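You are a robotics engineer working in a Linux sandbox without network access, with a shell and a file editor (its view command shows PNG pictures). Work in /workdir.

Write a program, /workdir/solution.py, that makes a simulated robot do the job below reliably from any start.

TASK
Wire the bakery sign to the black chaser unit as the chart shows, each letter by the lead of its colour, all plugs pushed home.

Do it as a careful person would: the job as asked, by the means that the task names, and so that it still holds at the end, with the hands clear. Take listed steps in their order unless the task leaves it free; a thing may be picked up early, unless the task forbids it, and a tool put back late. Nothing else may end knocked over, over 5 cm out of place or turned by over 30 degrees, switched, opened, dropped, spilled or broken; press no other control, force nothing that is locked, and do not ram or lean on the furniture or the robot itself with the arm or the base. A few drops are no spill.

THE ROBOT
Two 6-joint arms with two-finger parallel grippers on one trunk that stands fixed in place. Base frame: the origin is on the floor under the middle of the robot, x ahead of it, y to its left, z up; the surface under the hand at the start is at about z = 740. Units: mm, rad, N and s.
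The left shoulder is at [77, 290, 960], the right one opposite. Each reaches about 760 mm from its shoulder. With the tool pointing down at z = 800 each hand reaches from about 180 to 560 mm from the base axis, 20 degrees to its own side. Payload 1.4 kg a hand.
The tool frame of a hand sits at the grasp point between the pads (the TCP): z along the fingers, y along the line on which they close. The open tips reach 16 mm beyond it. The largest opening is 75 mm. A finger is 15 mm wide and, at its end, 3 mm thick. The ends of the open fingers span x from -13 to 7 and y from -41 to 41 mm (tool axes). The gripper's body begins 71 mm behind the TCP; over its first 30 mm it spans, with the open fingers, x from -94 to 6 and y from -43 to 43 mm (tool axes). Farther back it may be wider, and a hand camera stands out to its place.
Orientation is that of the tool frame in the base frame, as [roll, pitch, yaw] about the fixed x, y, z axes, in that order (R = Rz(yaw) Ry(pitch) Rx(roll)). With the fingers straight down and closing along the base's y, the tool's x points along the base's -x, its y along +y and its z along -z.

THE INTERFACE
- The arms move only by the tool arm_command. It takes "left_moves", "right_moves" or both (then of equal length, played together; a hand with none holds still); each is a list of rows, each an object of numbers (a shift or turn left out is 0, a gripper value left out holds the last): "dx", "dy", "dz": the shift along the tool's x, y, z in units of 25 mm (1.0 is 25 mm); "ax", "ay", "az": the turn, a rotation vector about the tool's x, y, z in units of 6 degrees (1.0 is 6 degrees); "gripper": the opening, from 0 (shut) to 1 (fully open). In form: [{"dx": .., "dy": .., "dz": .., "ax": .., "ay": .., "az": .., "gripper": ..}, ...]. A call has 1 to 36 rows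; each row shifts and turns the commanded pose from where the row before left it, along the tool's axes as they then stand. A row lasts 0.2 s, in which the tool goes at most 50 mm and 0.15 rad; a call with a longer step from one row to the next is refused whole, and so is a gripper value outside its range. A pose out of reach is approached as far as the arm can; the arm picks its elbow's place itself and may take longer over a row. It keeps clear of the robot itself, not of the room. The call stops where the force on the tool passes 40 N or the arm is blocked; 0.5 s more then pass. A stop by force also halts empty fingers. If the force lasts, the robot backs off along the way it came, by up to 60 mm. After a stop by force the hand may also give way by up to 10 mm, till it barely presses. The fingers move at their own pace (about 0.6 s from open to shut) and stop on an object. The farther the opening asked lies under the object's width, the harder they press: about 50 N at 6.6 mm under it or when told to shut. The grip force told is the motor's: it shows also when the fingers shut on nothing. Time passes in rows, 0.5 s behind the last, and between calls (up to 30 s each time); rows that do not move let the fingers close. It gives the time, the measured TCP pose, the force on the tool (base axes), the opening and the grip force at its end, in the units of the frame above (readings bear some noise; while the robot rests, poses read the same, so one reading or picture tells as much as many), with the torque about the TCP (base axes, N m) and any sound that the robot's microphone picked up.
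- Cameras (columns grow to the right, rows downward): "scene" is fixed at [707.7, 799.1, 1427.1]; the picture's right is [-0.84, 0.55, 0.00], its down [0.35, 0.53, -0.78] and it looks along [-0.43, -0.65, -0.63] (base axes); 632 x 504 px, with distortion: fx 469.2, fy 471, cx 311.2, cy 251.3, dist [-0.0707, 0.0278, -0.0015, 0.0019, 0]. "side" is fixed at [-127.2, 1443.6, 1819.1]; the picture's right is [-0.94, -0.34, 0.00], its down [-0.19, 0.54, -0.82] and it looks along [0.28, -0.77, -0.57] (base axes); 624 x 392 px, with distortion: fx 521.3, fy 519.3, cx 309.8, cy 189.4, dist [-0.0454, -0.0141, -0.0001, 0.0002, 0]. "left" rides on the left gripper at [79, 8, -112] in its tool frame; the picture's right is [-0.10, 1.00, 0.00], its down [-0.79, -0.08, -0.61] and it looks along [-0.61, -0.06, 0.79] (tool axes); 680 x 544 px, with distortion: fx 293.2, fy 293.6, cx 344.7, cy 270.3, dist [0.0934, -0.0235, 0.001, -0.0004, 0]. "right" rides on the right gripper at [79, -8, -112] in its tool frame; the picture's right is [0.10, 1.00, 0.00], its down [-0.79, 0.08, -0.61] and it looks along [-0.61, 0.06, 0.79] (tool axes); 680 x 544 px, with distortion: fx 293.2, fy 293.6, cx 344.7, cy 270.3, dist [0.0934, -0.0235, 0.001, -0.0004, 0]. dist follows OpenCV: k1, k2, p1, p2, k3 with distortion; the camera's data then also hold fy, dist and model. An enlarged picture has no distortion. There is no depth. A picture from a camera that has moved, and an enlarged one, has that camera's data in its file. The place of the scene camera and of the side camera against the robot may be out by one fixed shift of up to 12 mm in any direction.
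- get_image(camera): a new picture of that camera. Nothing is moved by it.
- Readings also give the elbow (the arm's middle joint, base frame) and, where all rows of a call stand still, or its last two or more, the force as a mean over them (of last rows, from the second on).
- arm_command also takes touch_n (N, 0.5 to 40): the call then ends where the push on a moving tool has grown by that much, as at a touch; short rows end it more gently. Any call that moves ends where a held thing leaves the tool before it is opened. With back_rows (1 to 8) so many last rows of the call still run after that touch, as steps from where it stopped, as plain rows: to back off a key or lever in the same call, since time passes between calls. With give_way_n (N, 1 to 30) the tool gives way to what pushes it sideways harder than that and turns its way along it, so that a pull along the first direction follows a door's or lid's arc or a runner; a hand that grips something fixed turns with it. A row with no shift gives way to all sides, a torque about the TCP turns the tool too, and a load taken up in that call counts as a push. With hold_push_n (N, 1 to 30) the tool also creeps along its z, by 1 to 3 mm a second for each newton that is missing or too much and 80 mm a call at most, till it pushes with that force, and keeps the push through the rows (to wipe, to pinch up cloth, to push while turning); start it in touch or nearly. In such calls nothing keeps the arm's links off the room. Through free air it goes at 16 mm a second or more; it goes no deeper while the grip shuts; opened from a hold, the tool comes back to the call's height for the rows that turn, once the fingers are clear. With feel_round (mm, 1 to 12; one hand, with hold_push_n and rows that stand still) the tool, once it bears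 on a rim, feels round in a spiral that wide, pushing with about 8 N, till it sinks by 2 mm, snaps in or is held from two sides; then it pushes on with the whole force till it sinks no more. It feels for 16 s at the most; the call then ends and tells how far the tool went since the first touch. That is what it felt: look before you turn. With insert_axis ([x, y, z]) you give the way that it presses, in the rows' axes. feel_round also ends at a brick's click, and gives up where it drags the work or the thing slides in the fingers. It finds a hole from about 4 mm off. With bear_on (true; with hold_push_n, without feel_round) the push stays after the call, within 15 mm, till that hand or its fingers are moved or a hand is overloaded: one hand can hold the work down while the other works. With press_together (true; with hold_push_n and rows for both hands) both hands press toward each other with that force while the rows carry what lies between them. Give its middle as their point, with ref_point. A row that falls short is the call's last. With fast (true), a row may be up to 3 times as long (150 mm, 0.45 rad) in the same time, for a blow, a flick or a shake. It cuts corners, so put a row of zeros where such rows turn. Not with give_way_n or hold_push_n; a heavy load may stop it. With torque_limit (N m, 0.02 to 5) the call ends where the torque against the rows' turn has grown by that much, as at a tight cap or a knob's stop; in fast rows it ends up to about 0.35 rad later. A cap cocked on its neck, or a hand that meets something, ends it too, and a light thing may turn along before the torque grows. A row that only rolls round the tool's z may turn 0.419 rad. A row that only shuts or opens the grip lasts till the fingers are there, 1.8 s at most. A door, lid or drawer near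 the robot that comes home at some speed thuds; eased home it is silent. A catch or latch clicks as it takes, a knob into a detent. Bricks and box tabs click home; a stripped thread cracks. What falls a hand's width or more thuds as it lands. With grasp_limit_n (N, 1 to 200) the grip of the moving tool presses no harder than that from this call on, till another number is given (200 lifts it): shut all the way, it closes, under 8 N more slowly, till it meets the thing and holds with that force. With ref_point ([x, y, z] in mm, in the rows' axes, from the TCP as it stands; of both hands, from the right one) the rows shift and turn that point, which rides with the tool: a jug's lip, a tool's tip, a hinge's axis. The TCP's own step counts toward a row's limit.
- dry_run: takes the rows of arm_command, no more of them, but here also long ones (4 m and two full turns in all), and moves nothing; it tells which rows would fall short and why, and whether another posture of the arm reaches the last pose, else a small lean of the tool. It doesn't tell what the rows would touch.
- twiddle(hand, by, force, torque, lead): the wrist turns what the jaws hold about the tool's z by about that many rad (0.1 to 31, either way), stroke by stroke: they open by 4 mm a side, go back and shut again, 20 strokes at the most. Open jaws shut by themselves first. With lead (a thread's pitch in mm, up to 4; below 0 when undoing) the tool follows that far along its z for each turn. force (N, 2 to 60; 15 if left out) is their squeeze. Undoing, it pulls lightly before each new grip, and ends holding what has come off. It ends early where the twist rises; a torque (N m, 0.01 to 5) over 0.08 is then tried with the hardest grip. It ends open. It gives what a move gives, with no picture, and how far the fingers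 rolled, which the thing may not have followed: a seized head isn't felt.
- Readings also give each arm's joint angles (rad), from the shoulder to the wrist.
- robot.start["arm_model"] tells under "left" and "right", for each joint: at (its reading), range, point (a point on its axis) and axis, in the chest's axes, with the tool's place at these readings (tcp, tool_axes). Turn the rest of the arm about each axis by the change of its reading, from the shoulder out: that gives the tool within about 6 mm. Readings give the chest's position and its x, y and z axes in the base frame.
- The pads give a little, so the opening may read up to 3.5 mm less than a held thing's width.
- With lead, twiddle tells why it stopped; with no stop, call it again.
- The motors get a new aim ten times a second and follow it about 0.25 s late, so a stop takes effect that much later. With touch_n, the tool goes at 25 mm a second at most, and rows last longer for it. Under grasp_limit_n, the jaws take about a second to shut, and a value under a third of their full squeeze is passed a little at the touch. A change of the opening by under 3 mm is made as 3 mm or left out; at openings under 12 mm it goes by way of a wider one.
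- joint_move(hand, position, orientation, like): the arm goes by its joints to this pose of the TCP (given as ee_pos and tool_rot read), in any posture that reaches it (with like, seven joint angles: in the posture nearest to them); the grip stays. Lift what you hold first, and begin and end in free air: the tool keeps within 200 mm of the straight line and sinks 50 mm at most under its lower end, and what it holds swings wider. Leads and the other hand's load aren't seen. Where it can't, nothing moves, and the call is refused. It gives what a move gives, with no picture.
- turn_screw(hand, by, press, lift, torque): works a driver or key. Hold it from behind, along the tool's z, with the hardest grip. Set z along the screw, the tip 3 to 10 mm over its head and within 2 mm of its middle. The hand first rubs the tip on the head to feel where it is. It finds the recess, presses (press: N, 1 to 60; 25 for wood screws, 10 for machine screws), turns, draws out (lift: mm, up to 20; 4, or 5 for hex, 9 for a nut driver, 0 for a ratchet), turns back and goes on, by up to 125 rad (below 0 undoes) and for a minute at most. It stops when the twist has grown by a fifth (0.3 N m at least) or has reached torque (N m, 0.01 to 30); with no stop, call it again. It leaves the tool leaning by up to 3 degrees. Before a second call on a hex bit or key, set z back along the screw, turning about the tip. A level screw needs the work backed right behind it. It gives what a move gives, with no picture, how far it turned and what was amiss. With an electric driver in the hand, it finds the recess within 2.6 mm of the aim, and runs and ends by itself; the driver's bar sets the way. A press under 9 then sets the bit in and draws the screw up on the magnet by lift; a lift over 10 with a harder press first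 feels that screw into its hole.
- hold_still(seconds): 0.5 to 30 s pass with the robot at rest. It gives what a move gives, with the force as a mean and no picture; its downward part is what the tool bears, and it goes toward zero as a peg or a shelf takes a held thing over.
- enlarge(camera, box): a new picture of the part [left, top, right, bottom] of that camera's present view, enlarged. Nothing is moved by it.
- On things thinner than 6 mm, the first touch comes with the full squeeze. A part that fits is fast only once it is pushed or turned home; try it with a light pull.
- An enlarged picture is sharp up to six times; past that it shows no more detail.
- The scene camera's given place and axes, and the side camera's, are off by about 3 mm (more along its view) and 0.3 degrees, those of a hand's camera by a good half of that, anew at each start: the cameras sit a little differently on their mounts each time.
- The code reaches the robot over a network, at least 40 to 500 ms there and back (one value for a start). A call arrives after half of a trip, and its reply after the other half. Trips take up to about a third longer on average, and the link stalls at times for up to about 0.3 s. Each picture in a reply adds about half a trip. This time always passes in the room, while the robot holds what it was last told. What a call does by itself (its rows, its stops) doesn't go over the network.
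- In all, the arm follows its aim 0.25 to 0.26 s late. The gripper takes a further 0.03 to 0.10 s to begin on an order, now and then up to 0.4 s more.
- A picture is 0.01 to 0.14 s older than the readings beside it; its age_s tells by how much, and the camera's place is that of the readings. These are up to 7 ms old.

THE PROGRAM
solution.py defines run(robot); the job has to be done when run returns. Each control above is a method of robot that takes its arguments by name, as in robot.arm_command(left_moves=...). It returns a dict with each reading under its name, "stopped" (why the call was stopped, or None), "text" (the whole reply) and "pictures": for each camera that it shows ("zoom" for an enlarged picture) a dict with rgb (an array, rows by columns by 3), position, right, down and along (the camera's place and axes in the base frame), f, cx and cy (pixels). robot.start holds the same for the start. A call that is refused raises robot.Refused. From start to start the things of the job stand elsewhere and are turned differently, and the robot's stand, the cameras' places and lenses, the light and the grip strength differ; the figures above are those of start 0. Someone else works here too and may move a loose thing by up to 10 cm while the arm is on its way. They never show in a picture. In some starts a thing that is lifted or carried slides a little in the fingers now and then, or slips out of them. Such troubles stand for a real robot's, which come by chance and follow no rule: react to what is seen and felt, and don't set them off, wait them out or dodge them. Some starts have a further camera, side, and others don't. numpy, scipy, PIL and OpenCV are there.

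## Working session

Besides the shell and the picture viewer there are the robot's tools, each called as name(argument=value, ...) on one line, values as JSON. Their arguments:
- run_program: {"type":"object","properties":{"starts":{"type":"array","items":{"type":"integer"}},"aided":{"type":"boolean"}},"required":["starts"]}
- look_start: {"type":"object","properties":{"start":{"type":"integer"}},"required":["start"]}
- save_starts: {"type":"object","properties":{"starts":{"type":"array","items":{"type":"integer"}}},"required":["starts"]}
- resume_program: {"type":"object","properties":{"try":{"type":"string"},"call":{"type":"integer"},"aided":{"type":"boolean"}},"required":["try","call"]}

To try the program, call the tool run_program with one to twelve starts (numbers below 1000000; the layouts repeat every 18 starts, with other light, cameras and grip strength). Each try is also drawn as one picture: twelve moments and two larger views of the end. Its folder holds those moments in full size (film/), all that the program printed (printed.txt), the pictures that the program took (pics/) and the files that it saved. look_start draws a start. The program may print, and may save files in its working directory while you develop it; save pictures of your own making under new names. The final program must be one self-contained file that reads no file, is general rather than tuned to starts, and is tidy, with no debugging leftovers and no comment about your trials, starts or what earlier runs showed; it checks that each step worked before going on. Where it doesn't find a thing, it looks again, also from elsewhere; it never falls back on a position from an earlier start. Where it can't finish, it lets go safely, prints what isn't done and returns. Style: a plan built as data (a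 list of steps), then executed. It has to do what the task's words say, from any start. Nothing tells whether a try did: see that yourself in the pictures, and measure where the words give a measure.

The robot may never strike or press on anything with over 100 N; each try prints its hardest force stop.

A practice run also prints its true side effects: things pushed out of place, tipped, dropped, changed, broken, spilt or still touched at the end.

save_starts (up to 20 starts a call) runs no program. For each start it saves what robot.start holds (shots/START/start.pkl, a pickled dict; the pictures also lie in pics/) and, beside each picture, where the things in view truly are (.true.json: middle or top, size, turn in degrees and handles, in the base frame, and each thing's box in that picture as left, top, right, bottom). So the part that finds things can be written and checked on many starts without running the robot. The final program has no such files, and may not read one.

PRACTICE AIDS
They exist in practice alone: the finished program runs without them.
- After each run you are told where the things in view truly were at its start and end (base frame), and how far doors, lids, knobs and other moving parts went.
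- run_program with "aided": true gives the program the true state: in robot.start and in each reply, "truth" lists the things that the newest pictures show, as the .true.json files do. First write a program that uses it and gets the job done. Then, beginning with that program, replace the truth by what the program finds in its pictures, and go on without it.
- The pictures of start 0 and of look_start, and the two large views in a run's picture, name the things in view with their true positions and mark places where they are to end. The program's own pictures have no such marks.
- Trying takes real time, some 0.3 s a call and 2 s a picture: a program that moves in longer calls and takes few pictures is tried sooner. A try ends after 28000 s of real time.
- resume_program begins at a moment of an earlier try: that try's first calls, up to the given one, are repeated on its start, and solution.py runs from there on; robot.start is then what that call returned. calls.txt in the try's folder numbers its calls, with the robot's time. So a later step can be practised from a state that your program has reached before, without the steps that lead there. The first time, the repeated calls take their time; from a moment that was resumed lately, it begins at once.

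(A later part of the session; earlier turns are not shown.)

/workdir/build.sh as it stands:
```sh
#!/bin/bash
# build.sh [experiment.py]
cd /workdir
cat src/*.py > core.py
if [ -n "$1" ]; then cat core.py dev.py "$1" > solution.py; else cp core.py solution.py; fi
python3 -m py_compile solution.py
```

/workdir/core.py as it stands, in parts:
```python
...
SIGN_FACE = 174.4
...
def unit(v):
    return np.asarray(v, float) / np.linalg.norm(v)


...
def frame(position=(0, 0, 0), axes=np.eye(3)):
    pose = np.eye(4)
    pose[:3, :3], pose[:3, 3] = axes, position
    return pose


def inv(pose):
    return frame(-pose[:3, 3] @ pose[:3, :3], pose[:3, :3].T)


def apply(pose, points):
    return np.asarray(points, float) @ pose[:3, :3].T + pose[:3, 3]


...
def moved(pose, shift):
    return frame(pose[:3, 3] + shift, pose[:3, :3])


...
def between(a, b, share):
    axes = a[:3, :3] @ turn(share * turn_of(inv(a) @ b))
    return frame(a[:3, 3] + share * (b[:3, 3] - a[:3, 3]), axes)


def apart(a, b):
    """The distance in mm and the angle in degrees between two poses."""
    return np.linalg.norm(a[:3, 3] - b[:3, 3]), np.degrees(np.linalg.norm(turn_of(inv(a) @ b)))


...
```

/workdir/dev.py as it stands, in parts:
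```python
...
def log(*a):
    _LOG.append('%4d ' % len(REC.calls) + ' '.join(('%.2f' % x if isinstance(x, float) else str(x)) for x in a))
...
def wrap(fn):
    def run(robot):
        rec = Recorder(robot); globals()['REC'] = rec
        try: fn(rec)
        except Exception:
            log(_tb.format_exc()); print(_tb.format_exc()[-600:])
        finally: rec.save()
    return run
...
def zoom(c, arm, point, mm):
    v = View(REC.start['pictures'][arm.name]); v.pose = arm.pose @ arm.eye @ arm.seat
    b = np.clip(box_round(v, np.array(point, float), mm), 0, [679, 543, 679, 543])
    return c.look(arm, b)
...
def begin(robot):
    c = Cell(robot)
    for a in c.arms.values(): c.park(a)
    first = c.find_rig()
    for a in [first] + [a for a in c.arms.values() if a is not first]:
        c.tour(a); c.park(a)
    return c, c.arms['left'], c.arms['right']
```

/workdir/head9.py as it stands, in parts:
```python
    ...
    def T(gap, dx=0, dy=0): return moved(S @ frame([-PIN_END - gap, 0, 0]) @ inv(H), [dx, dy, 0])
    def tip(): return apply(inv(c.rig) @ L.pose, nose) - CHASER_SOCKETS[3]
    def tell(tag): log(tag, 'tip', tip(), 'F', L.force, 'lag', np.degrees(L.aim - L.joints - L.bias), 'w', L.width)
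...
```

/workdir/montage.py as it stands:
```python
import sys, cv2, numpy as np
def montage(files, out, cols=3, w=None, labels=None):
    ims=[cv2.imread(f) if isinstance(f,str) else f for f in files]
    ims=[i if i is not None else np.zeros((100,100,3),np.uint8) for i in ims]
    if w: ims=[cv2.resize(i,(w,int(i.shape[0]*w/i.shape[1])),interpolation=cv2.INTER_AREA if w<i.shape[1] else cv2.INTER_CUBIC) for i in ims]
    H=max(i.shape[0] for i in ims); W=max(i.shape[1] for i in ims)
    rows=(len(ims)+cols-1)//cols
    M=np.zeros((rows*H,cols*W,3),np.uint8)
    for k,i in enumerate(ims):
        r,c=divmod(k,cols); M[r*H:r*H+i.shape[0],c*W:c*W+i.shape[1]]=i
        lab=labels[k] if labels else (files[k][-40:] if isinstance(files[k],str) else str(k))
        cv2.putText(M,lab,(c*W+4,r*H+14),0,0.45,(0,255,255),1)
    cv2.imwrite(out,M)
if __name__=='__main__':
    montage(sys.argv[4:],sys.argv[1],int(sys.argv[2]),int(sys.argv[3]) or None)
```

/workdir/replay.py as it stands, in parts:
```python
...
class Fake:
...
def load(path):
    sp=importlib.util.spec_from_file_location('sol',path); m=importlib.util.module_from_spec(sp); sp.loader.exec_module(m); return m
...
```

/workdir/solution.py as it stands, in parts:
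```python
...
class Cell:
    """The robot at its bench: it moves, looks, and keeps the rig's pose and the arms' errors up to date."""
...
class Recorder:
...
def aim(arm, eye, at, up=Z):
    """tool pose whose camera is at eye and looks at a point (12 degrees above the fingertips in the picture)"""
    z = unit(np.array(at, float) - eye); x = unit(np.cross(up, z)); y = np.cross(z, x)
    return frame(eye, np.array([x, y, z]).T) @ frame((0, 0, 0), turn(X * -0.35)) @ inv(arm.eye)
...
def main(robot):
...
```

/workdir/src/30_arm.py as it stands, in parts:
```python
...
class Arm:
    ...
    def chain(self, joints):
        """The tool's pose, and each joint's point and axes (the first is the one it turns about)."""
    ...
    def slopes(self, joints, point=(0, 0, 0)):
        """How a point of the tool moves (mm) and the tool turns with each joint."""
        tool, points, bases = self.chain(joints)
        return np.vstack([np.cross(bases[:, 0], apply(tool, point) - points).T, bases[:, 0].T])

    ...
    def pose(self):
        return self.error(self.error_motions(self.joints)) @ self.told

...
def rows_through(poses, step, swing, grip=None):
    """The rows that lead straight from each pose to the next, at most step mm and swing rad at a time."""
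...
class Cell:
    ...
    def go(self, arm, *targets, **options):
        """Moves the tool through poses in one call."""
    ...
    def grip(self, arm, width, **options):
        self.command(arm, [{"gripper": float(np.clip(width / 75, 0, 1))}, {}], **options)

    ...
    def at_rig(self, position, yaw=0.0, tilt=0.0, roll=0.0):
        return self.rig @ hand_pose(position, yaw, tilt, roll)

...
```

```bash
cd /workdir; R=$(ls -d runs/* | tail -1); sed -n '/ 63 marks/,$p' $R/log.txt | cut -c1-110; python3 montage.py v/m.png 6 300 $(ls $R/pics/*.png | tail -18)
```

```text
  63 marks 7
  64 hover [0, 0, 0] tip [ 1.4 -0.4  4.8] F [-2.6  2.5  2. ] lag [-0.2  0.5  0.4 -0.5 -0.4 -0.3] w 11.90
  64    effects [-2.4 -1.   6.6]
  65    effects [-0.9  0.2  6.3]
  66    effects [-0.8  1.   5.6]
  67    effects [ 0.9 -0.8  5.5]
  68    effects [-1.9 -0.2  5.2]
  69    effects [1.2 0.  4.6]
  70    effects [0.2 1.2 4.6]
  71    effects [-0.4 -0.3  4.3]
  73 poke tip [-0.3 -1.2 -0.4] F [-0.4  1.3  2.6] lag [-0.2  1.1 -0.  -0.3 -0.3 -0.2] w 11.90
  77 hover [1, 0, 0] tip [ 1.4 -0.8  6.8] F [0.7 0.6 2.1] lag [-0.3  0.7  0.4 -0.4  0.3 -0.2] w 11.90
  77    effects [-3.9  0.   9.3]
  78    effects [-0.  -0.4  8.7]
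  79    effects [0.2 1.  7.9]
  80    effects [ 1.1 -0.4  7.2]
  81    effects [0.1 0.4 6.2]
  82    effects [-0.  -0.2  5.9]
  83 poke tip [ 1.9 -0.1 -1.2] F [0.9 0.1 3.4] lag [-0.1  0.9  0.2  0.6  0.5 -0.1] w 11.90
  87 hover [-1, 0, 0] tip [ 1.3 -2.9  6.2] F [ 2.1 -3.   1.4] lag [-0.1  0.6  0.4 -0.3 -0.3  0.3] w 11.90
  87    effects [-0.1 -0.3  7.4]
  88    effects [-0.1 -0.4  7.3]
  89    effects [-0.2 -0.4  7.2]
  90    effects [-0.2 -0.4  7.2]
  91    effects [-0.3  0.3  6.4]
  92 poke tip [-0.9 -1.3 -0.4] F [-3.1  3.5  4.9] lag [-0.   1.2  0.   0.3 -0.2  0.3] w 11.90
  96 hover [0, 1, 0] tip [-0.6 -1.2  5.1] F [-0.5  0.9  2.8] lag [ 0.2  0.7  0.3 -0.3  0.3  0.1] w 11.90
  96    effects [-2.3  1.6  6.8]
  97    effects [ 0.4 -0.1  6.3]
  98    effects [-1.1 -0.2  5.6]
  99    effects [1.7 0.3 4.3]
 100    effects [-0.1  0.2  4.8]
 101 poke tip [ 0.7  1.7 -0.7] F [-4.9  4.3  3.1] lag [0.3 1.1 0.2 0.4 0.5 0. ] w 11.90
 105 hover [0, -1, 0] tip [ 0.9 -1.2  5.4] F [-1.5  2.2  1.9] lag [-0.2  0.7  0.3 -0.3 -0.4 -0.3] w 11.90
 105    effects [-3.4 -0.7  7.5]
 106    effects [-1.  -0.2  7.2]
 107    effects [-0.9  0.4  7.4]
 108    effects [-0.2 -0.9  6.7]
 109    effects [-0.  -0.1  6.6]
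 110 poke tip [ 0.5 -2.4 -0.3] F [-1.3  0.3  2.3] lag [-0.1  1.   0.2 -0.  -0.3 -0.1] w 11.90
 114 hover [2, 0, 0] tip [ 1.7 -2.4  5.6] F [0.6 0.9 2.9] lag [ 0.2  0.6  0.3 -0.2  0.4  0.3] w 11.90
 114    effects [-2.1  1.5  7.3]
 115    effects [-0.8  0.   7.2]
 116    effects [-0.3  0.1  6.7]
 117 poke tip [ 2.1 -0.8 -0.7] F [-0.4  0.9  2.9] lag [ 0.3  1.   0.3 -0.2  0.6  0.2] w 11.90
 121 hover [-2, 0, 0] tip [ 1.6 -2.8  6.4] F [ 0.4 -0.5  2.8] lag [ 0.2  0.7  0.3 -0.3 -0.3 -0.3] w 11.90
 121    effects [ 0.6 -1.4  7.5]
 122    effects [-2.3 -0.3  7.3]
 123    effects [2.4 0.5 6.7]
 124    effects [-0.4 -0.3  6.9]
 125    effects [ 1.5 -1.3  5.9]
 126    effects [-3.6  1.5  6. ]
 127    effects [-1.  -0.7  6. ]
 128    effects [1.3 0.3 5.5]
 130 poke tip [-2.3  2.3 -0. ] F [-4.1  4.   2.7] lag [ 0.2  1.1  0.2 -0.2  0.3  0.1] w 11.90
 134 hover [0, 2, 0] tip [-0.6 -1.9  6. ] F [-0.6  2.2  1.9] lag [ 0.2  0.6  0.4 -0.4 -0.3  0.3] w 11.90
 134    effects [-1.   2.6  7.4]
 135    effects [-0.8 -0.9  6.7]
 136    effects [0.7 0.8 6.5]
 137    effects [-0.5 -2.   6.8]
 138    effects [0.7 1.1 5.1]
 139    effects [-0.4 -1.3  4.9]
 140    effects [0.3 0.1 5.1]
 141 poke tip [ 0.2  0.9 -0.3] F [-2.   2.4  3.4] lag [ 0.3  1.1  0.2 -0.3 -0.2  0.3] w 11.90
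 145 hover [0, -2, 0] tip [1.4 0.5 5.4] F [ 0.3 -0.9  0.7] lag [ 0.3  0.7  0.3 -0.4  0.3  0.3] w 11.90
 145    effects [-5.7 -2.8  8.3]
 146    effects [-1.7 -0.3  7.8]
 147    effects [-1.4  0.1  7.5]
 148    effects [ 1.3 -0.3  7.3]
 149    effects [-0.1  0.7  6.8]
 150    effects [-0.3 -0.9  6.6]
 151    effects [0.  0.6 6. ]
 152    effects [ 0.3 -0.1  5.9]
 153 poke tip [ 1.  -3.4 -0.1] F [-1.3  2.5  3.8] lag [ 0.1  1.1  0.3 -0.2  0.3  0.2] w 11.90
```

View /workdir/v/m.png

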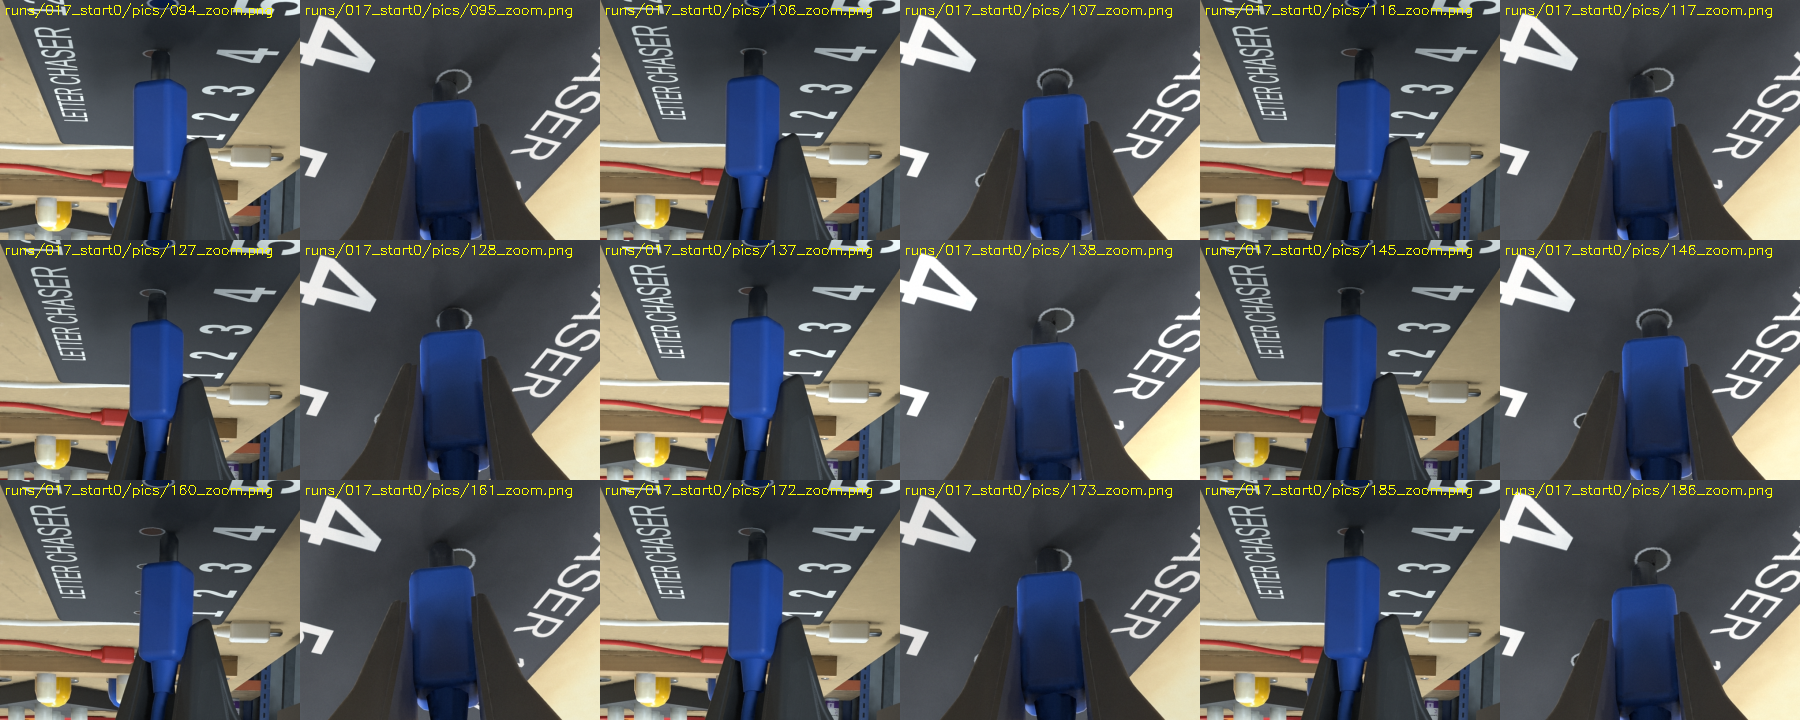

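```bash
cd /workdir; cat > a10.py <<'E'
import pickle, numpy as np, replay, sys
np.set_printoptions(precision=2,suppress=True,linewidth=220,formatter={'float':lambda x:'%5.2f'%x})
m=replay.load(sys.argv[1]+'/solution.py'); m.RESUME=None
np.set_printoptions(precision=2,suppress=True,linewidth=220,formatter={'float':lambda x:'%5.2f'%x})
old=m.Cell.command; lo,hi=int(sys.argv[2]),int(sys.argv[3])
def command(self,arm,rows,aim=None,**o):
    a0,j0=arm.aim.copy(),arm.joints.copy(); r=old(self,arm,rows,aim,**o)
    if lo<=f.i<=hi: print(f.i,len(rows),'daim',np.degrees(arm.aim-a0),'dq',np.degrees(arm.joints-j0),'lag',np.degrees(arm.aim-arm.joints))
    return r
m.Cell.command=command
f=replay.Fake(sys.argv[1]); rec=m.Recorder(f); m.REC=rec
try: m.main(rec)
except replay.End: pass
E
python3 a10.py runs/017_start0 64 153 | head -64
```

```text
64 6 daim [-0.56  1.45  0.87 -2.27 -0.13 -0.14] dq [-0.30  1.41  0.52 -1.91 -0.17 -0.12] lag [ 0.03  0.47  0.22 -0.01 -0.65 -0.17]
65 2 daim [ 0.00  0.00 -0.09 -0.40 -0.28  0.02] dq [ 0.02 -0.05  0.14 -0.46 -0.36 -0.08] lag [ 0.02  0.53 -0.01  0.05 -0.58 -0.07]
66 2 daim [ 0.00 -0.04  0.00 -0.17  0.00  0.00] dq [ 0.13  0.12 -0.03  0.02  0.04  0.06] lag [-0.11  0.37  0.02 -0.13 -0.62 -0.13]
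67 2 daim [ 0.09  0.00  0.00 -0.10  1.04  0.00] dq [-0.00 -0.03  0.03 -0.38  0.49  0.01] lag [-0.02  0.40 -0.01  0.15 -0.06 -0.15]
68 2 daim [ 0.00  0.00  0.00  0.92 -0.92  0.00] dq [-0.01  0.02  0.13  0.38 -0.19 -0.03] lag [-0.01  0.38 -0.14  0.68 -0.79 -0.12]
69 2 daim [ 0.00  0.00  0.00 -1.12  0.01  0.00] dq [-0.10 -0.00  0.11 -0.72 -0.24 -0.02] lag [ 0.09  0.38 -0.25  0.29 -0.54 -0.10]
70 2 daim [ 0.00  0.00  0.00  0.93  0.00  0.00] dq [ 0.14 -0.05  0.09  0.08 -0.07  0.07] lag [-0.05  0.43 -0.35  1.14 -0.47 -0.17]
71 2 daim [ 0.03  0.00  0.00 -0.05  0.78  0.02] dq [-0.15  0.10 -0.06  0.18  0.15 -0.09] lag [ 0.13  0.33 -0.29  0.91  0.17 -0.06]
72 2 daim [ 0.00  0.00  0.00 -0.70 -0.90  0.00] dq [ 0.23 -0.00  0.00 -0.00  0.02  0.05] lag [-0.09  0.34 -0.29  0.21 -0.76 -0.11]
73 5 daim [ 0.08  1.38  0.00  0.03  0.03 -0.00] dq [-0.06  0.69 -0.02 -0.14 -0.04 -0.07] lag [ 0.04  1.03 -0.26  0.38 -0.68 -0.03]
76 6 daim [-0.00 -2.80 -1.04  2.55  0.00  0.00] dq [ 0.04 -1.30 -0.40  2.04  0.04  0.03] lag [ 0.00 -0.47 -0.90  0.88 -0.72 -0.06]
77 8 daim [-0.08  1.52  1.11 -2.06  0.90 -0.01] dq [ 0.01 -0.03  0.30 -1.16  0.46 -0.06] lag [-0.09  1.09 -0.09 -0.02 -0.29 -0.00]
78 2 daim [ 0.02 -0.15 -0.00 -0.75  0.00  0.00] dq [-0.07  0.10 -0.11 -0.62 -0.02 -0.04] lag [ 0.01  0.84  0.02 -0.14 -0.26  0.04]
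79 2 daim [ 0.00  0.00 -0.11  0.05 -0.81  0.00] dq [-0.11  0.10  0.04 -0.09 -0.62 -0.11] lag [ 0.12  0.74 -0.13 -0.01 -0.45  0.15]
80 2 daim [ 0.00  0.00  0.00  0.00  0.89  0.00] dq [ 0.00  0.05  0.08 -0.28  0.42  0.06] lag [ 0.12  0.69 -0.22  0.28  0.02  0.09]
81 2 daim [ 0.00  0.00  0.00  0.64 -0.83  0.00] dq [ 0.13  0.21 -0.07  0.25  0.03  0.10] lag [-0.01  0.48 -0.15  0.67 -0.84 -0.02]
82 2 daim [ 0.00  0.00  0.00  0.00  0.91  0.00] dq [ 0.04 -0.01  0.09 -0.10  0.19 -0.07] lag [-0.05  0.49 -0.25  0.77 -0.13  0.05]
83 6 daim [ 0.00  1.92  0.00 -0.09  0.00 -0.00] dq [-0.18  1.09 -0.01 -0.15 -0.10 -0.04] lag [ 0.13  1.31 -0.23  0.83 -0.03  0.09]
86 7 daim [-0.00 -2.63 -1.29  1.73 -0.07  0.00] dq [ 0.16 -0.53 -0.86  1.90  0.06  0.02] lag [-0.03 -0.78 -0.67  0.66 -0.16  0.07]
87 8 daim [-0.03  0.78  1.50 -1.85 -0.98  0.51] dq [-0.17 -0.74  0.71 -1.24 -0.65  0.10] lag [ 0.10  0.73  0.13  0.05 -0.49  0.48]
88 2 daim [ 0.00 -0.07 -0.04  0.00 -0.20 -0.01] dq [-0.01 -0.00  0.03 -0.03  0.02  0.05] lag [ 0.10  0.67  0.06  0.08 -0.71  0.42]
89 2 daim [ 0.00 -0.00  0.00  0.00 -0.07  0.00] dq [ 0.00 -0.01  0.04 -0.03  0.00  0.00] lag [ 0.10  0.68  0.01  0.12 -0.79  0.42]
90 2 daim [ 0.00 -0.01  0.00  0.00 -0.07  0.00] dq [ 0.00  0.00  0.00  0.00  0.00  0.00] lag [ 0.10  0.66  0.01  0.12 -0.85  0.42]
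91 2 daim [ 0.00  0.00  0.00  0.00 -0.07  0.00] dq [ 0.02  0.13 -0.00  0.00 -0.13  0.06] lag [ 0.08  0.54  0.02  0.12 -0.79  0.36]
92 6 daim [ 0.00  1.67  0.00  0.00  0.00 -0.00] dq [-0.08  0.90  0.25 -0.55 -0.22 -0.09] lag [ 0.16  1.31 -0.23  0.67 -0.57  0.45]
95 7 daim [-0.00 -2.91 -1.11  2.02  0.00  0.00] dq [ 0.07 -0.82 -0.64  1.85  0.11  0.05] lag [ 0.09 -0.77 -0.71  0.84 -0.69  0.41]
96 8 daim [ 0.47  1.24  1.18 -1.87  1.23 -0.04] dq [ 0.35 -0.33  0.73 -1.26  0.71  0.09] lag [ 0.22  0.80 -0.26  0.23 -0.17  0.28]
97 2 daim [ 0.00 -0.11  0.00 -0.52  0.48  0.00] dq [ 0.03  0.12 -0.11 -0.39  0.52  0.09] lag [ 0.19  0.56 -0.15  0.10 -0.21  0.19]
98 2 daim [ 0.00  0.00 -0.03  0.89  0.00  0.00] dq [-0.06  0.14 -0.02  0.29 -0.06  0.03] lag [ 0.25  0.43 -0.15  0.71 -0.15  0.15]
99 2 daim [ 0.00  0.00 -0.02 -0.95 -0.04  0.00] dq [ 0.14  0.14  0.05 -0.60  0.10  0.04] lag [ 0.11  0.29 -0.22  0.35 -0.29  0.12]
100 2 daim [ 0.00  0.00  0.00  1.03  0.18  0.00] dq [ 0.02 -0.06  0.01  0.32  0.06 -0.05] lag [ 0.09  0.34 -0.23  1.06 -0.17  0.16]
101 6 daim [ 0.00  1.64  0.00 -0.00 -0.01 -0.00] dq [-0.28  0.76  0.06  0.00 -0.11 -0.02] lag [ 0.37  1.23 -0.29  1.05 -0.06  0.18]
104 7 daim [-0.10 -2.80 -1.32  1.89 -0.11  0.00] dq [ 0.12 -0.68 -0.96  2.09  0.15 -0.01] lag [ 0.16 -0.90 -0.64  0.86 -0.32  0.20]
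105 7 daim [-0.56  1.19  1.33 -2.24 -1.39 -0.54] dq [-0.25 -0.41  0.93 -1.83 -0.84 -0.08] lag [-0.14  0.70 -0.24  0.45 -0.87 -0.26]
106 2 daim [ 0.00 -0.11  0.00 -0.77 -0.22  0.04] dq [-0.18 -0.02  0.07 -0.53 -0.50 -0.25] lag [ 0.03  0.61 -0.31  0.20 -0.59  0.03]
107 2 daim [ 0.00 -0.02  0.00 -0.16  0.00  0.00] dq [ 0.10  0.00 -0.06  0.06 -0.01 -0.01] lag [-0.07  0.59 -0.25 -0.02 -0.58  0.04]
108 2 daim [ 0.00  0.00  0.00 -0.10  0.77  0.00] dq [ 0.02  0.11 -0.01 -0.13  0.36 -0.08] lag [-0.09  0.48 -0.24  0.01 -0.17  0.12]
109 2 daim [ 0.00  0.00  0.00  0.02 -0.92  0.00] dq [-0.13 -0.03  0.08 -0.13 -0.41 -0.01] lag [ 0.04  0.51 -0.32  0.15 -0.68  0.13]
110 6 daim [ 0.00  1.65  0.00  0.00  0.00 -0.00] dq [ 0.05  1.07 -0.03 -0.24  0.02  0.12] lag [-0.01  1.09 -0.29  0.40 -0.69  0.01]
113 6 daim [-0.00 -2.75 -1.32  2.32  0.00  0.00] dq [ 0.05 -0.96 -1.05  2.13  0.04 -0.07] lag [-0.06 -0.70 -0.55  0.59 -0.73  0.08]
114 7 daim [ 0.56  1.34  1.38 -1.56  1.33  0.47] dq [ 0.16 -0.11  0.92 -1.38  0.60  0.17] lag [ 0.33  0.74 -0.10  0.41  0.00  0.38]
115 2 daim [ 0.00 -0.09  0.00 -0.59  0.41 -0.00] dq [ 0.05  0.03 -0.05 -0.20  0.51  0.16] lag [ 0.28  0.62 -0.05  0.02 -0.10  0.23]
116 2 daim [ 0.00  0.00 -0.00 -0.10  0.00  0.00] dq [ 0.06  0.01  0.10 -0.24  0.07  0.06] lag [ 0.23  0.61 -0.16  0.16 -0.17  0.17]
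117 6 daim [ 0.00  1.62  0.00  0.00  0.00 -0.00] dq [-0.16  1.12 -0.02 -0.15 -0.32 -0.13] lag [ 0.39  1.11 -0.13  0.31  0.15  0.30]
120 6 daim [-0.06 -2.71 -1.35  2.52 -0.21  0.00] dq [ 0.09 -0.79 -0.85  2.21  0.06  0.01] lag [ 0.24 -0.82 -0.63  0.62 -0.12  0.29]
121 8 daim [-0.04  1.12  1.33 -1.77 -1.06 -0.60] dq [-0.10 -0.44  0.67 -1.40 -0.48  0.05] lag [ 0.30  0.74  0.03  0.26 -0.70 -0.37]
122 2 daim [ 0.00 -0.10  0.00  0.81 -0.43  0.04] dq [-0.11 -0.07  0.22  0.29 -0.52 -0.22] lag [ 0.41  0.70 -0.20  0.78 -0.61 -0.11]
123 2 daim [-0.07 -0.07  0.00 -1.21 -0.12  0.00] dq [ 0.16  0.07 -0.07 -0.80  0.02 -0.04] lag [ 0.18  0.57 -0.13  0.37 -0.75 -0.07]
124 2 daim [ 0.00  0.00  0.00  1.18  0.92  0.00] dq [ 0.02  0.07 -0.09  0.64  0.21 -0.16] lag [ 0.16  0.50 -0.03  0.90 -0.04  0.09]
125 2 daim [ 0.00  0.00  0.00 -0.84  0.00  0.00] dq [-0.14  0.10  0.06 -0.46  0.05  0.04] lag [ 0.30  0.40 -0.10  0.52 -0.09  0.05]
126 2 daim [ 0.00  0.00  0.00  0.98 -1.04  0.00] dq [ 0.11 -0.01  0.08  0.90 -0.58 -0.09] lag [ 0.19  0.41 -0.17  0.61 -0.55  0.14]
127 2 daim [ 0.00  0.00  0.00 -1.34  1.10  0.00] dq [ 0.10 -0.01 -0.02 -0.49  0.76  0.01] lag [ 0.09  0.42 -0.15 -0.25 -0.21  0.14]
128 2 daim [ 0.00  0.00  0.00 -0.13 -0.84  0.00] dq [-0.17 -0.05  0.16 -0.64 -0.58 -0.03] lag [ 0.26  0.47 -0.31  0.25 -0.47  0.17]
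129 2 daim [ 0.00  0.00  0.00  0.94  0.74  0.00] dq [-0.11  0.01 -0.00  0.49  0.30  0.04] lag [ 0.37  0.46 -0.31  0.71 -0.03  0.13]
130 5 daim [-0.04  1.58  0.00  0.00  0.00 -0.00] dq [ 0.02  0.81 -0.19  0.58  0.04  0.07] lag [ 0.32  1.23 -0.12  0.13 -0.06  0.06]
133 6 daim [-0.00 -2.84 -1.29  2.53  0.00  0.00] dq [-0.09 -0.95 -0.42  1.56 -0.07 -0.19] lag [ 0.40 -0.66 -0.99  1.11  0.01  0.25]
134 8 daim [ 0.21  1.53  1.07 -2.63 -0.22  0.45] dq [ 0.42  0.05  0.21 -1.57  0.36  0.43] lag [ 0.19  0.82 -0.13  0.04 -0.57  0.27]
135 2 daim [ 0.00 -0.09 -0.02 -0.15  1.44  0.00] dq [-0.12  0.09  0.07 -0.15  0.75 -0.11] lag [ 0.31  0.63 -0.22  0.04  0.12  0.38]
136 2 daim [-0.08  0.00  0.00 -0.15 -0.99 -0.11] dq [ 0.01 -0.07  0.13 -0.43 -0.44  0.13] lag [ 0.22  0.70 -0.34  0.32 -0.44  0.15]
137 2 daim [ 0.00  0.00  0.00  0.86  0.93  0.00] dq [-0.28  0.03 -0.11  0.34  0.30 -0.16] lag [ 0.50  0.67 -0.24  0.84  0.20  0.30]
138 2 daim [-0.27  0.00  0.00 -0.84 -1.30 -0.03] dq [ 0.00  0.24  0.01 -0.24 -0.86  0.00] lag [ 0.23  0.43 -0.24  0.24 -0.24  0.27]
139 2 daim [ 0.00  0.00  0.00  0.90  0.97  0.00] dq [ 0.03  0.04  0.03  0.16  0.72  0.02] lag [ 0.19  0.39 -0.28  0.99  0.01  0.25]
140 2 daim [ 0.00  0.00  0.00 -0.89 -0.98  0.00] dq [-0.03 -0.07  0.04 -0.17 -0.43 -0.02] lag [ 0.22  0.46 -0.32  0.27 -0.55  0.26]
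141 6 daim [ 0.00  1.62  0.00  0.00  0.00 -0.00] dq [-0.05  0.82 -0.04 -0.02 -0.14  0.03] lag [ 0.27  1.25 -0.28  0.30 -0.40  0.23]
```

```bash
cd /workdir; cat head9.py > e10.py; cat >> e10.py <<'E'
    np.set_printoptions(precision=2, formatter={'float': lambda x: '%5.2f' % x})
    def trial(tag, deg, n, count, joint=4, pad=0, **o):
        out = []
        for k in range(count):
            ch = np.zeros(6); ch[joint] = np.radians(deg) * (1 if k % 4 < 2 else -1)
            a, b = L.chain(L.aim)[0], L.chain(L.aim + ch)[0]; j0 = L.joints
            rows = rows_through([between(a, b, i / n) for i in range(n + 1)], 50, 0.15) + [{}] * pad
            c.command(L, rows, L.aim + ch, **o); out.append(np.degrees(L.joints - j0))
        out = np.array(out); log(tag, deg, n, 'rms', np.sqrt((out ** 2).mean(0)), 'own', out[:, joint])
    trial('zero', 0, 1, 6); trial('zero', 0, 10, 4)
    for deg, n in ((0.05, 1), (0.15, 1), (0.3, 1), (1, 1), (1, 4), (1, 12), (1, 30)): trial('j5', deg, n, 8)
    trial('pad', 1, 1, 8, pad=6); trial('touch', 1, 1, 8, touch_n=30); trial('j6', 1, 1, 8, joint=5)
run = wrap(main)
E
./build.sh e10.py
```

```text
(no output)
```

resume_program(try="015_start0", call=63, aided=true)

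```text
start 0: the program ran to its end; ended at 244 s after 90 calls; force stops 0; side effects: bakery blue a is still touched; bakery blue is still touched; picture: runs/018_start0/film.png
truly, at the start (base frame, mm): green jumper lead middle [465.0, -312.0, 743.0]; green barrel plug middle [313.0, -290.0, 746.0], turned -98.0 degrees; green barrel plug middle [616.0, -333.0, 746.0], turned -98.0 degrees; red jumper lead middle [444.0, 435.0, 743.0]; red barrel plug middle [296.0, 472.0, 746.0], turned -104.0 degrees; red barrel plug middle [593.0, 399.0, 746.0], turned -104.0 degrees; yellow jumper lead middle [346.0, -350.0, 743.0]; yellow barrel plug middle [193.0, -341.0, 746.0], turned -93.0 degrees; yellow barrel plug middle [499.0, -359.0, 746.0], turned -93.0 degrees; blue jumper lead middle [483.0, 293.0, 743.0]; blue barrel plug middle [330.0, 286.0, 746.0], turned -87.0 degrees; blue barrel plug middle [636.0, 302.0, 746.0], turned -87.0 degrees; white jumper lead middle [355.0, 350.0, 743.0]; white barrel plug middle [202.0, 345.0, 746.0], turned -88.0 degrees; white barrel plug middle [508.0, 356.0, 746.0], turned -88.0 degrees; orange jumper lead middle [431.0, -240.0, 743.0]
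truly, at the end (base frame, mm): green jumper lead middle [465.0, -312.0, 743.0]; green barrel plug middle [313.0, -290.0, 746.0], turned -98.0 degrees; green barrel plug middle [616.0, -333.0, 746.0], turned -98.0 degrees; red jumper lead middle [444.0, 435.0, 743.0]; red barrel plug middle [296.0, 472.0, 746.0], turned -104.0 degrees; red barrel plug middle [593.0, 399.0, 746.0], turned -104.0 degrees; yellow jumper lead middle [346.0, -350.0, 743.0]; yellow barrel plug middle [193.0, -341.0, 746.0], turned -93.0 degrees; blue jumper lead middle [354.0, 25.0, 816.0]; blue barrel plug middle [276.0, 19.0, 808.0], turned -150.0 degrees; blue barrel plug middle [414.0, 122.0, 750.0], turned -9.0 degrees; white jumper lead middle [355.0, 350.0, 743.0]; white barrel plug middle [202.0, 345.0, 746.0], turned -88.0 degrees; white barrel plug middle [508.0, 356.0, 746.0], turned -88.0 degrees; orange jumper lead middle [431.0, -240.0, 743.0]; orange barrel plug middle [280.0, -213.0, 746.0], turned -100.0 degrees
```

```bash
cd /workdir; R=$(ls -d runs/* | tail -1); sed -n '/ 63 marks/,$p' $R/log.txt | cut -c1-160
```

```text
  63 marks 7
  69 zero 0 1 rms [ 0.01  0.03  0.05  0.07  0.02  0.04] own [-0.04  0.01 -0.00  0.01 -0.00  0.02]
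  73 zero 0 10 rms [ 0.01  0.02  0.05  0.06  0.00  0.01] own [-0.00  0.00  0.01  0.00]
  81 j5 0.05 1 rms [ 0.02  0.04  0.04  0.05  0.02  0.04] own [-0.06  0.02  0.00 -0.01  0.00  0.01  0.01  0.00]
  89 j5 0.15 1 rms [ 0.05  0.01  0.01  0.02  0.02  0.04] own [ 0.02 -0.03  0.03 -0.00  0.00 -0.02 -0.00  0.01]
  97 j5 0.30 1 rms [ 0.07  0.04  0.05  0.07  0.22  0.06] own [-0.00  0.29 -0.16 -0.30  0.15  0.27 -0.13 -0.24]
 105 j5 1 1 rms [ 0.11  0.04  0.05  0.08  0.65  0.07] own [ 0.51  0.89 -0.45 -0.81  0.13  0.95 -0.12 -0.77]
 113 j5 1 4 rms [ 0.08  0.07  0.08  0.17  0.61  0.10] own [ 0.33  0.70 -0.10 -0.89  0.45  0.47  0.06 -1.09]
 121 j5 1 12 rms [ 0.07  0.07  0.03  0.05  0.57  0.09] own [ 0.42  0.50 -0.02 -0.90  0.37  0.69 -0.26 -0.83]
 129 j5 1 30 rms [ 0.13  0.07  0.06  0.13  0.50  0.08] own [ 0.10  0.91 -0.27 -0.50  0.07  0.72 -0.25 -0.52]
 137 pad 1 1 rms [ 0.09  0.06  0.07  0.13  0.60  0.08] own [ 0.15  0.74 -0.22 -0.76  0.18  0.83 -0.17 -0.95]
 145 touch 1 1 rms [ 0.13  0.03  0.06  0.11  0.64  0.10] own [ 0.53  0.83 -0.54 -0.68  0.22  0.89 -0.60 -0.55]
 153 j6 1 1 rms [ 0.12  0.03  0.05  0.08  0.12  0.66] own [ 0.49  0.75 -0.10 -0.87  0.35  0.86 -0.24 -0.99]
```

```bash
cd /workdir; cat head9.py > e10.py; cat >> e10.py <<'E'
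    S[:3, 3] += [1.7, 0, 0]; goal = np.array([1.7, 0, 0])
    c.go(L, T(9), T(-0.5, -1.5, -1.5), step=4); tell('down')
    c.go(L, T(-0.5, -1.5, -1.5), step=4, push=-Z * 2, point=nose); tell('touch'); zoom(c, R, S[:3, 3] + Z * 20, 30)
    for f in (1, 1.5, 2, 2.5, 3, 3.5, 4):
        e = (goal - tip()) * [1, 1, 0]
        if tip()[2] < -1.3: break
        c.go(L, T(-0.5), step=2, push=-Z * 2 + unit(e) * f, point=nose); tell('slide %.1f' % f); zoom(c, R, S[:3, 3] + Z * 20, 30)
    for f in (2, 4, 6, 8, 10, 13, 16, 20, 25):
        c.go(L, T(tip()[2] + 0.25 * f - 1), step=3, push=-Z * f, point=nose); tell('push %d' % f); zoom(c, R, S[:3, 3] + Z * 20, 30)
    c.go(L, T(-9), step=5, push=Z * 0); tell('relax')
    c.grip(L, 25); tell('open'); c.go(L, moved(L.pose, Z * 50), step=10); zoom(c, R, S[:3, 3] + Z * 20, 30)
run = wrap(main)
E
./build.sh e10.py
```

```text
(no output)
```

resume_program(try="015_start0", call=63, aided=true)

```text
start 0: the program ran to its end; ended at 141 s after 39 calls; force stops 0; side effects: none; picture: runs/019_start0/film.png
truly, at the start (base frame, mm): green jumper lead middle [465.0, -312.0, 743.0]; green barrel plug middle [313.0, -290.0, 746.0], turned -98.0 degrees; green barrel plug middle [616.0, -333.0, 746.0], turned -98.0 degrees; red jumper lead middle [444.0, 435.0, 743.0]; red barrel plug middle [296.0, 472.0, 746.0], turned -104.0 degrees; red barrel plug middle [593.0, 399.0, 746.0], turned -104.0 degrees; yellow jumper lead middle [346.0, -350.0, 743.0]; yellow barrel plug middle [193.0, -341.0, 746.0], turned -93.0 degrees; yellow barrel plug middle [499.0, -359.0, 746.0], turned -93.0 degrees; blue jumper lead middle [483.0, 293.0, 743.0]; blue barrel plug middle [330.0, 286.0, 746.0], turned -87.0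 degrees; blue barrel plug middle [636.0, 302.0, 746.0], turned -87.0 degrees; white jumper lead middle [355.0, 350.0, 743.0]; white barrel plug middle [202.0, 345.0, 746.0], turned -88.0 degrees; white barrel plug middle [508.0, 356.0, 746.0], turned -88.0 degrees; orange jumper lead middle [431.0, -240.0, 743.0]
truly, at the end (base frame, mm): green jumper lead middle [465.0, -312.0, 743.0]; green barrel plug middle [313.0, -290.0, 746.0], turned -98.0 degrees; green barrel plug middle [616.0, -333.0, 746.0], turned -98.0 degrees; red jumper lead middle [444.0, 435.0, 743.0]; red barrel plug middle [296.0, 472.0, 746.0], turned -104.0 degrees; red barrel plug middle [593.0, 399.0, 746.0], turned -104.0 degrees; yellow jumper lead middle [346.0, -350.0, 743.0]; yellow barrel plug middle [193.0, -341.0, 746.0], turned -93.0 degrees; blue jumper lead middle [364.0, 24.0, 805.0]; blue barrel plug middle [282.0, 19.0, 788.0], turned -150.0 degrees; blue barrel plug middle [416.0, 119.0, 748.0], turned 1.0 degrees; white jumper lead middle [355.0, 350.0, 743.0]; white barrel plug middle [202.0, 345.0, 746.0], turned -88.0 degrees; white barrel plug middle [508.0, 356.0, 746.0], turned -88.0 degrees; orange jumper lead middle [431.0, -240.0, 743.0]; orange barrel plug middle [280.0, -213.0, 746.0], turned -100.0 degrees
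```

```bash
cd /workdir; R=$(ls -d runs/* | tail -1); sed -n '/ 63 marks/,$p' $R/log.txt | cut -c1-160; python3 montage.py v/m.png 6 300 $(ls $R/pics/*zoom.png | tail -18)
```

```text
  63 marks 7
  64 down tip [ 0.9 -1.4 -0.2] F [0.5 1.2 3.5] lag [ 0.2  0.5  0.5 -0.6  0.3  0.2] w 11.90
  65 touch tip [ 1.8 -0.6 -0.8] F [ 2.3 -4.2  0.5] lag [-0.1  0.   0.5  0.7 -0.5 -0.2] w 11.90
  67 slide 1.0 tip [ 2.2  0.4 -0.9] F [ 0.7 -2.5  0. ] lag [-0.4  0.6  0.2  2.7 -0.  -0.4] w 11.90
  69 slide 1.5 tip [ 0.1 -1.7 -1. ] F [-1.6  3.2  1.9] lag [-0.   1.  -0.1  1.3 -1.7  0.1] w 11.90
  71 slide 2.0 tip [ 3.   1.2 -1.2] F [-3.1 -0.4  1.7] lag [-0.5  1.   0.   1.8  2.6 -0.4] w 11.90
  73 slide 2.5 tip [ 0.2 -2.4 -0.5] F [ 1.5  2.2 -1.4] lag [ 0.7 -0.1 -0.1  1.1 -2.9  0.3] w 11.90
  75 slide 3.0 tip [ 3.2  1.6 -1.1] F [-1.5 -3.  -0.3] lag [-0.8  0.5  0.4  2.8  3.5 -0.4] w 11.90
  77 slide 3.5 tip [ 0.1 -3.1 -0.7] F [4.4 1.9 2. ] lag [ 0.8 -0.1  0.3  0.2 -4.2  0.5] w 11.90
  79 slide 4.0 tip [ 2.7  2.5 -1.7] F [-4.3  1.   2.1] lag [-0.9  1.1  0.6  3.6  4.5 -0.7] w 11.90
  81 push 2 tip [ 0.8 -1.1 -2. ] F [ 1.6 -0.3  2.7] lag [ 0.   1.1  0.8  0.3 -0.4  0.4] w 11.90
  83 push 4 tip [ 1.6  0.2 -3. ] F [-0.6  0.9  4.5] lag [-0.2  1.5  0.9  1.5 -0.2  0.4] w 11.90
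  85 push 6 tip [ 0.3 -0.4 -3.2] F [0.8 0.8 5. ] lag [0.1 2.  0.7 3.  0.6 0.2] w 11.90
  87 push 8 tip [ 1.6  0.7 -3.3] F [ 0.6 -2.7  4.1] lag [-0.2  1.3  1.1  3.8  0.7 -0.3] w 11.90
  89 push 10 tip [-0.2 -0.1 -3.5] F [ 2.7 -4.3  3.9] lag [ 0.   1.7  1.5  4.7  0.7 -0.4] w 11.90
  91 push 13 tip [-0.4  2.5 -4.6] F [-3.3  1.4  6.9] lag [-0.2  2.3  1.9  5.8  0.9 -0.3] w 11.90
  93 push 16 tip [-0.8  2.6 -6.3] F [-1.6 -0.2  9.9] lag [-0.2  2.7  2.5  6.4  1.1 -0.4] w 11.90
  95 push 20 tip [-2.   2.8 -8.1] F [ 0.5 -2.5 11. ] lag [-0.3  3.7  3.1  8.2  1.2 -0.4] w 11.90
  97    [heard: snap]
  97 push 25 tip [ -4.4   5.5 -13.2] F [-0.3 -4.7 15.2] lag [-0.4  4.4  3.6 11.5  1.4 -0.4] w 11.90
  99 relax tip [ 2.7  0.1 -8.4] F [-1.1  0.3 -0.8] lag [-0.1 -0.5 -0.2 -0.7  0.3 -0.2] w 11.90
 100 open tip [ 3.  -0.7 -7.8] F [ 1.1 -1.7 -1.6] lag [-0.2 -0.5 -0.  -0.8  0.2 -0.3] w 24.80
```

View /workdir/v/m.png

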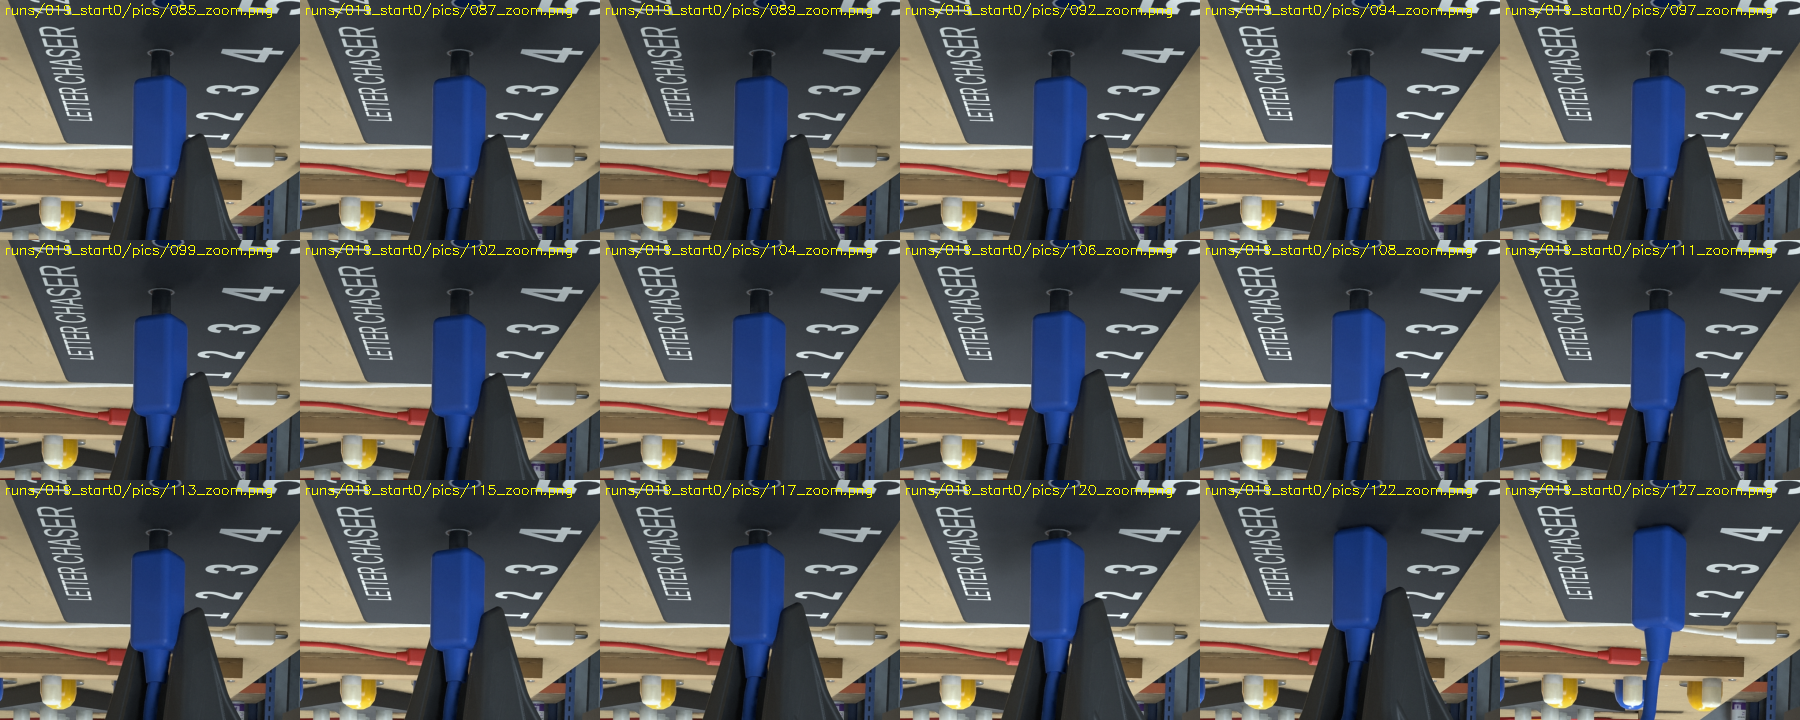

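```bash
cd /workdir; cat e8.py | head -30; cat > e11.py <<'E'
RESUME = ('011_start0', 38)
def main(robot):
    c, L, R = begin(robot)
    nose = np.array([0, 0, 16.])
    def tell(a, tag):
        lag = a.aim - a.joints - a.bias; J = a.slopes(a.joints, nose)[:3] / 1000
        log(tag, 'tip', apply(inv(c.rig) @ a.pose, nose), 'F', a.force, 'lag', np.degrees(lag), 'mm %.0f deg %.0f' % apart(a.chain(a.aim)[0], a.told), [l for l in c.reply['text'].split('\n') if 'hardest' in l])
    def at(x, y, t=35): return c.at_rig([SIGN_FACE + x, y, -10], 0, t) @ frame(-nose)
    c.go(L, at(-30, -80) @ frame([0, 0, -80]), at(-20, -80), grip=0); c.go(L, at(-2, -80), step=8)
    for f in (5, 12, 16, 18, 20, 22, 24, 27):
        ok = c.go(L, at(0.3 * f, -80), step=10, push=X * f, point=nose); tell(L, 'split %d' % f)
        if not ok: break
    c.go(L, at(-20, -80), step=10); c.go(L, at(-20, 165), step=20); c.go(L, at(-2, 165), step=8); c.go(L, at(0, 165), step=8, push=X * 2, point=nose); tell(L, 'touch')
    axis = [float(x) for x in X @ L.pose[:3, :3]]
    for k in range(3):
        try: c.command(L, [{}] * 30, hold_push_n=25, insert_axis=axis); tell(L, 'hold'); log(c.reply['text'][:900].replace('\n', ' | '))
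        except robot.Refused as e: log('refused', e); break
    L.aim = L.joints + L.bias
    c.go(L, at(-20, 165), step=10); c.go(L, at(-2, 165), step=8); c.go(L, at(0, 165), step=8, push=X * 2, point=nose); tell(L, 'touch')
    c.go(L, at(3, 165), step=10, push=X * 10, point=nose); tell(L, 'ten')
    c.go(L, at(6, 165), step=50, swing=0.14, push=X * 20, point=nose); tell(L, 'quick'); log(c.reply['text'][:900].replace('\n', ' | '))
run = wrap(main)
E
./build.sh e11.py
```

```text
import re
def main(robot):
    c = Cell(robot)
    for a in c.arms.values(): c.park(a)
    first = c.find_rig(); log('rig', c.rig[:3, 3], float(heading(c.rig[:3, 0]))); print(c.rig[:3, 3], heading(c.rig[:3, 0]))
    c.park(first); L = c.arms['left']
    def probe(a, b):
        rows = rows_through([L.chain(L.aim)[0], hand_pose([400, a[1, 3], 980], 0, 20), a], 4000, 3) + rows_through([a, b], 10, 3)
        t = robot.dry_run(left_moves=rows)['text']; m = re.search(r'row (\d+): ([^;]*); short by ([\d.]+)', t)
        if not m: return t[:60]
        k = int(m.group(1)) - 2; p = between(a, b, k / (len(rows) - 2))[:3, 3] - unit(b[:3, 3] - a[:3, 3]) * float(m.group(3))
        return (k, p, m.group(2)[-12:])
    for tilt in (0, 15, 30, 45):
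        for z in (750, 780, 810, 840, 870, 900):
            log(tilt, z, probe(hand_pose([420, 50, z], 0, tilt), hand_pose([150, 50, z], 0, tilt)))
    for y in (200, 300, 400, 500):
        for tilt, z in ((0, 757), (20, 757), (20, 800)):
            log(y, tilt, z, probe(hand_pose([420, y, z], 0, tilt), hand_pose([150, y, z], 0, tilt)))
    for x in (200, 230):
        log('down', x, probe(hand_pose([x, 100, 950], 0, 0), hand_pose([x, 100, 740], 0, 0)))
    log('side', probe(hand_pose([400, 100, 800], -90, 0), hand_pose([120, 100, 800], -90, 0)))
run = wrap(main)
```

resume_program(try="011_start0", call=38, aided=true)

```text
start 0: the program ran to its end; ended at 95 s after 22 calls; force stops 3, the hardest at 40 N; side effects: none; picture: runs/020_start0/film.png
truly, at the start (base frame, mm): green jumper lead middle [465.0, -312.0, 743.0]; green barrel plug middle [313.0, -290.0, 746.0], turned -98.0 degrees; green barrel plug middle [616.0, -333.0, 746.0], turned -98.0 degrees; red jumper lead middle [444.0, 435.0, 743.0]; red barrel plug middle [296.0, 472.0, 746.0], turned -104.0 degrees; red barrel plug middle [593.0, 399.0, 746.0], turned -104.0 degrees; yellow jumper lead middle [346.0, -350.0, 743.0]; yellow barrel plug middle [193.0, -341.0, 746.0], turned -93.0 degrees; yellow barrel plug middle [499.0, -359.0, 746.0], turned -93.0 degrees; blue jumper lead middle [483.0, 293.0, 743.0]; blue barrel plug middle [330.0, 286.0, 746.0], turned -87.0 degrees; blue barrel plug middle [636.0, 302.0, 746.0], turned -87.0 degrees; white jumper lead middle [355.0, 350.0, 743.0]; white barrel plug middle [202.0, 345.0, 746.0], turned -88.0 degrees; white barrel plug middle [508.0, 356.0, 746.0], turned -88.0 degrees; orange jumper lead middle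 [431.0, -240.0, 743.0]
truly, at the end (base frame, mm): green jumper lead middle [465.0, -312.0, 743.0]; green barrel plug middle [313.0, -290.0, 746.0], turned -98.0 degrees; green barrel plug middle [616.0, -333.0, 746.0], turned -98.0 degrees; red jumper lead middle [444.0, 435.0, 743.0]; red barrel plug middle [296.0, 472.0, 746.0], turned -104.0 degrees; red barrel plug middle [593.0, 399.0, 746.0], turned -104.0 degrees; yellow jumper lead middle [346.0, -350.0, 743.0]; yellow barrel plug middle [193.0, -341.0, 746.0], turned -93.0 degrees; yellow barrel plug middle [499.0, -359.0, 746.0], turned -93.0 degrees; blue jumper lead middle [483.0, 293.0, 743.0]; blue barrel plug middle [330.0, 286.0, 746.0], turned -87.0 degrees; blue barrel plug middle [636.0, 302.0, 746.0], turned -87.0 degrees; white jumper lead middle [355.0, 350.0, 743.0]; white barrel plug middle [202.0, 345.0, 746.0], turned -88.0 degrees; white barrel plug middle [508.0, 356.0, 746.0], turned -88.0 degrees; orange jumper lead middle [431.0, -240.0, 743.0]
```

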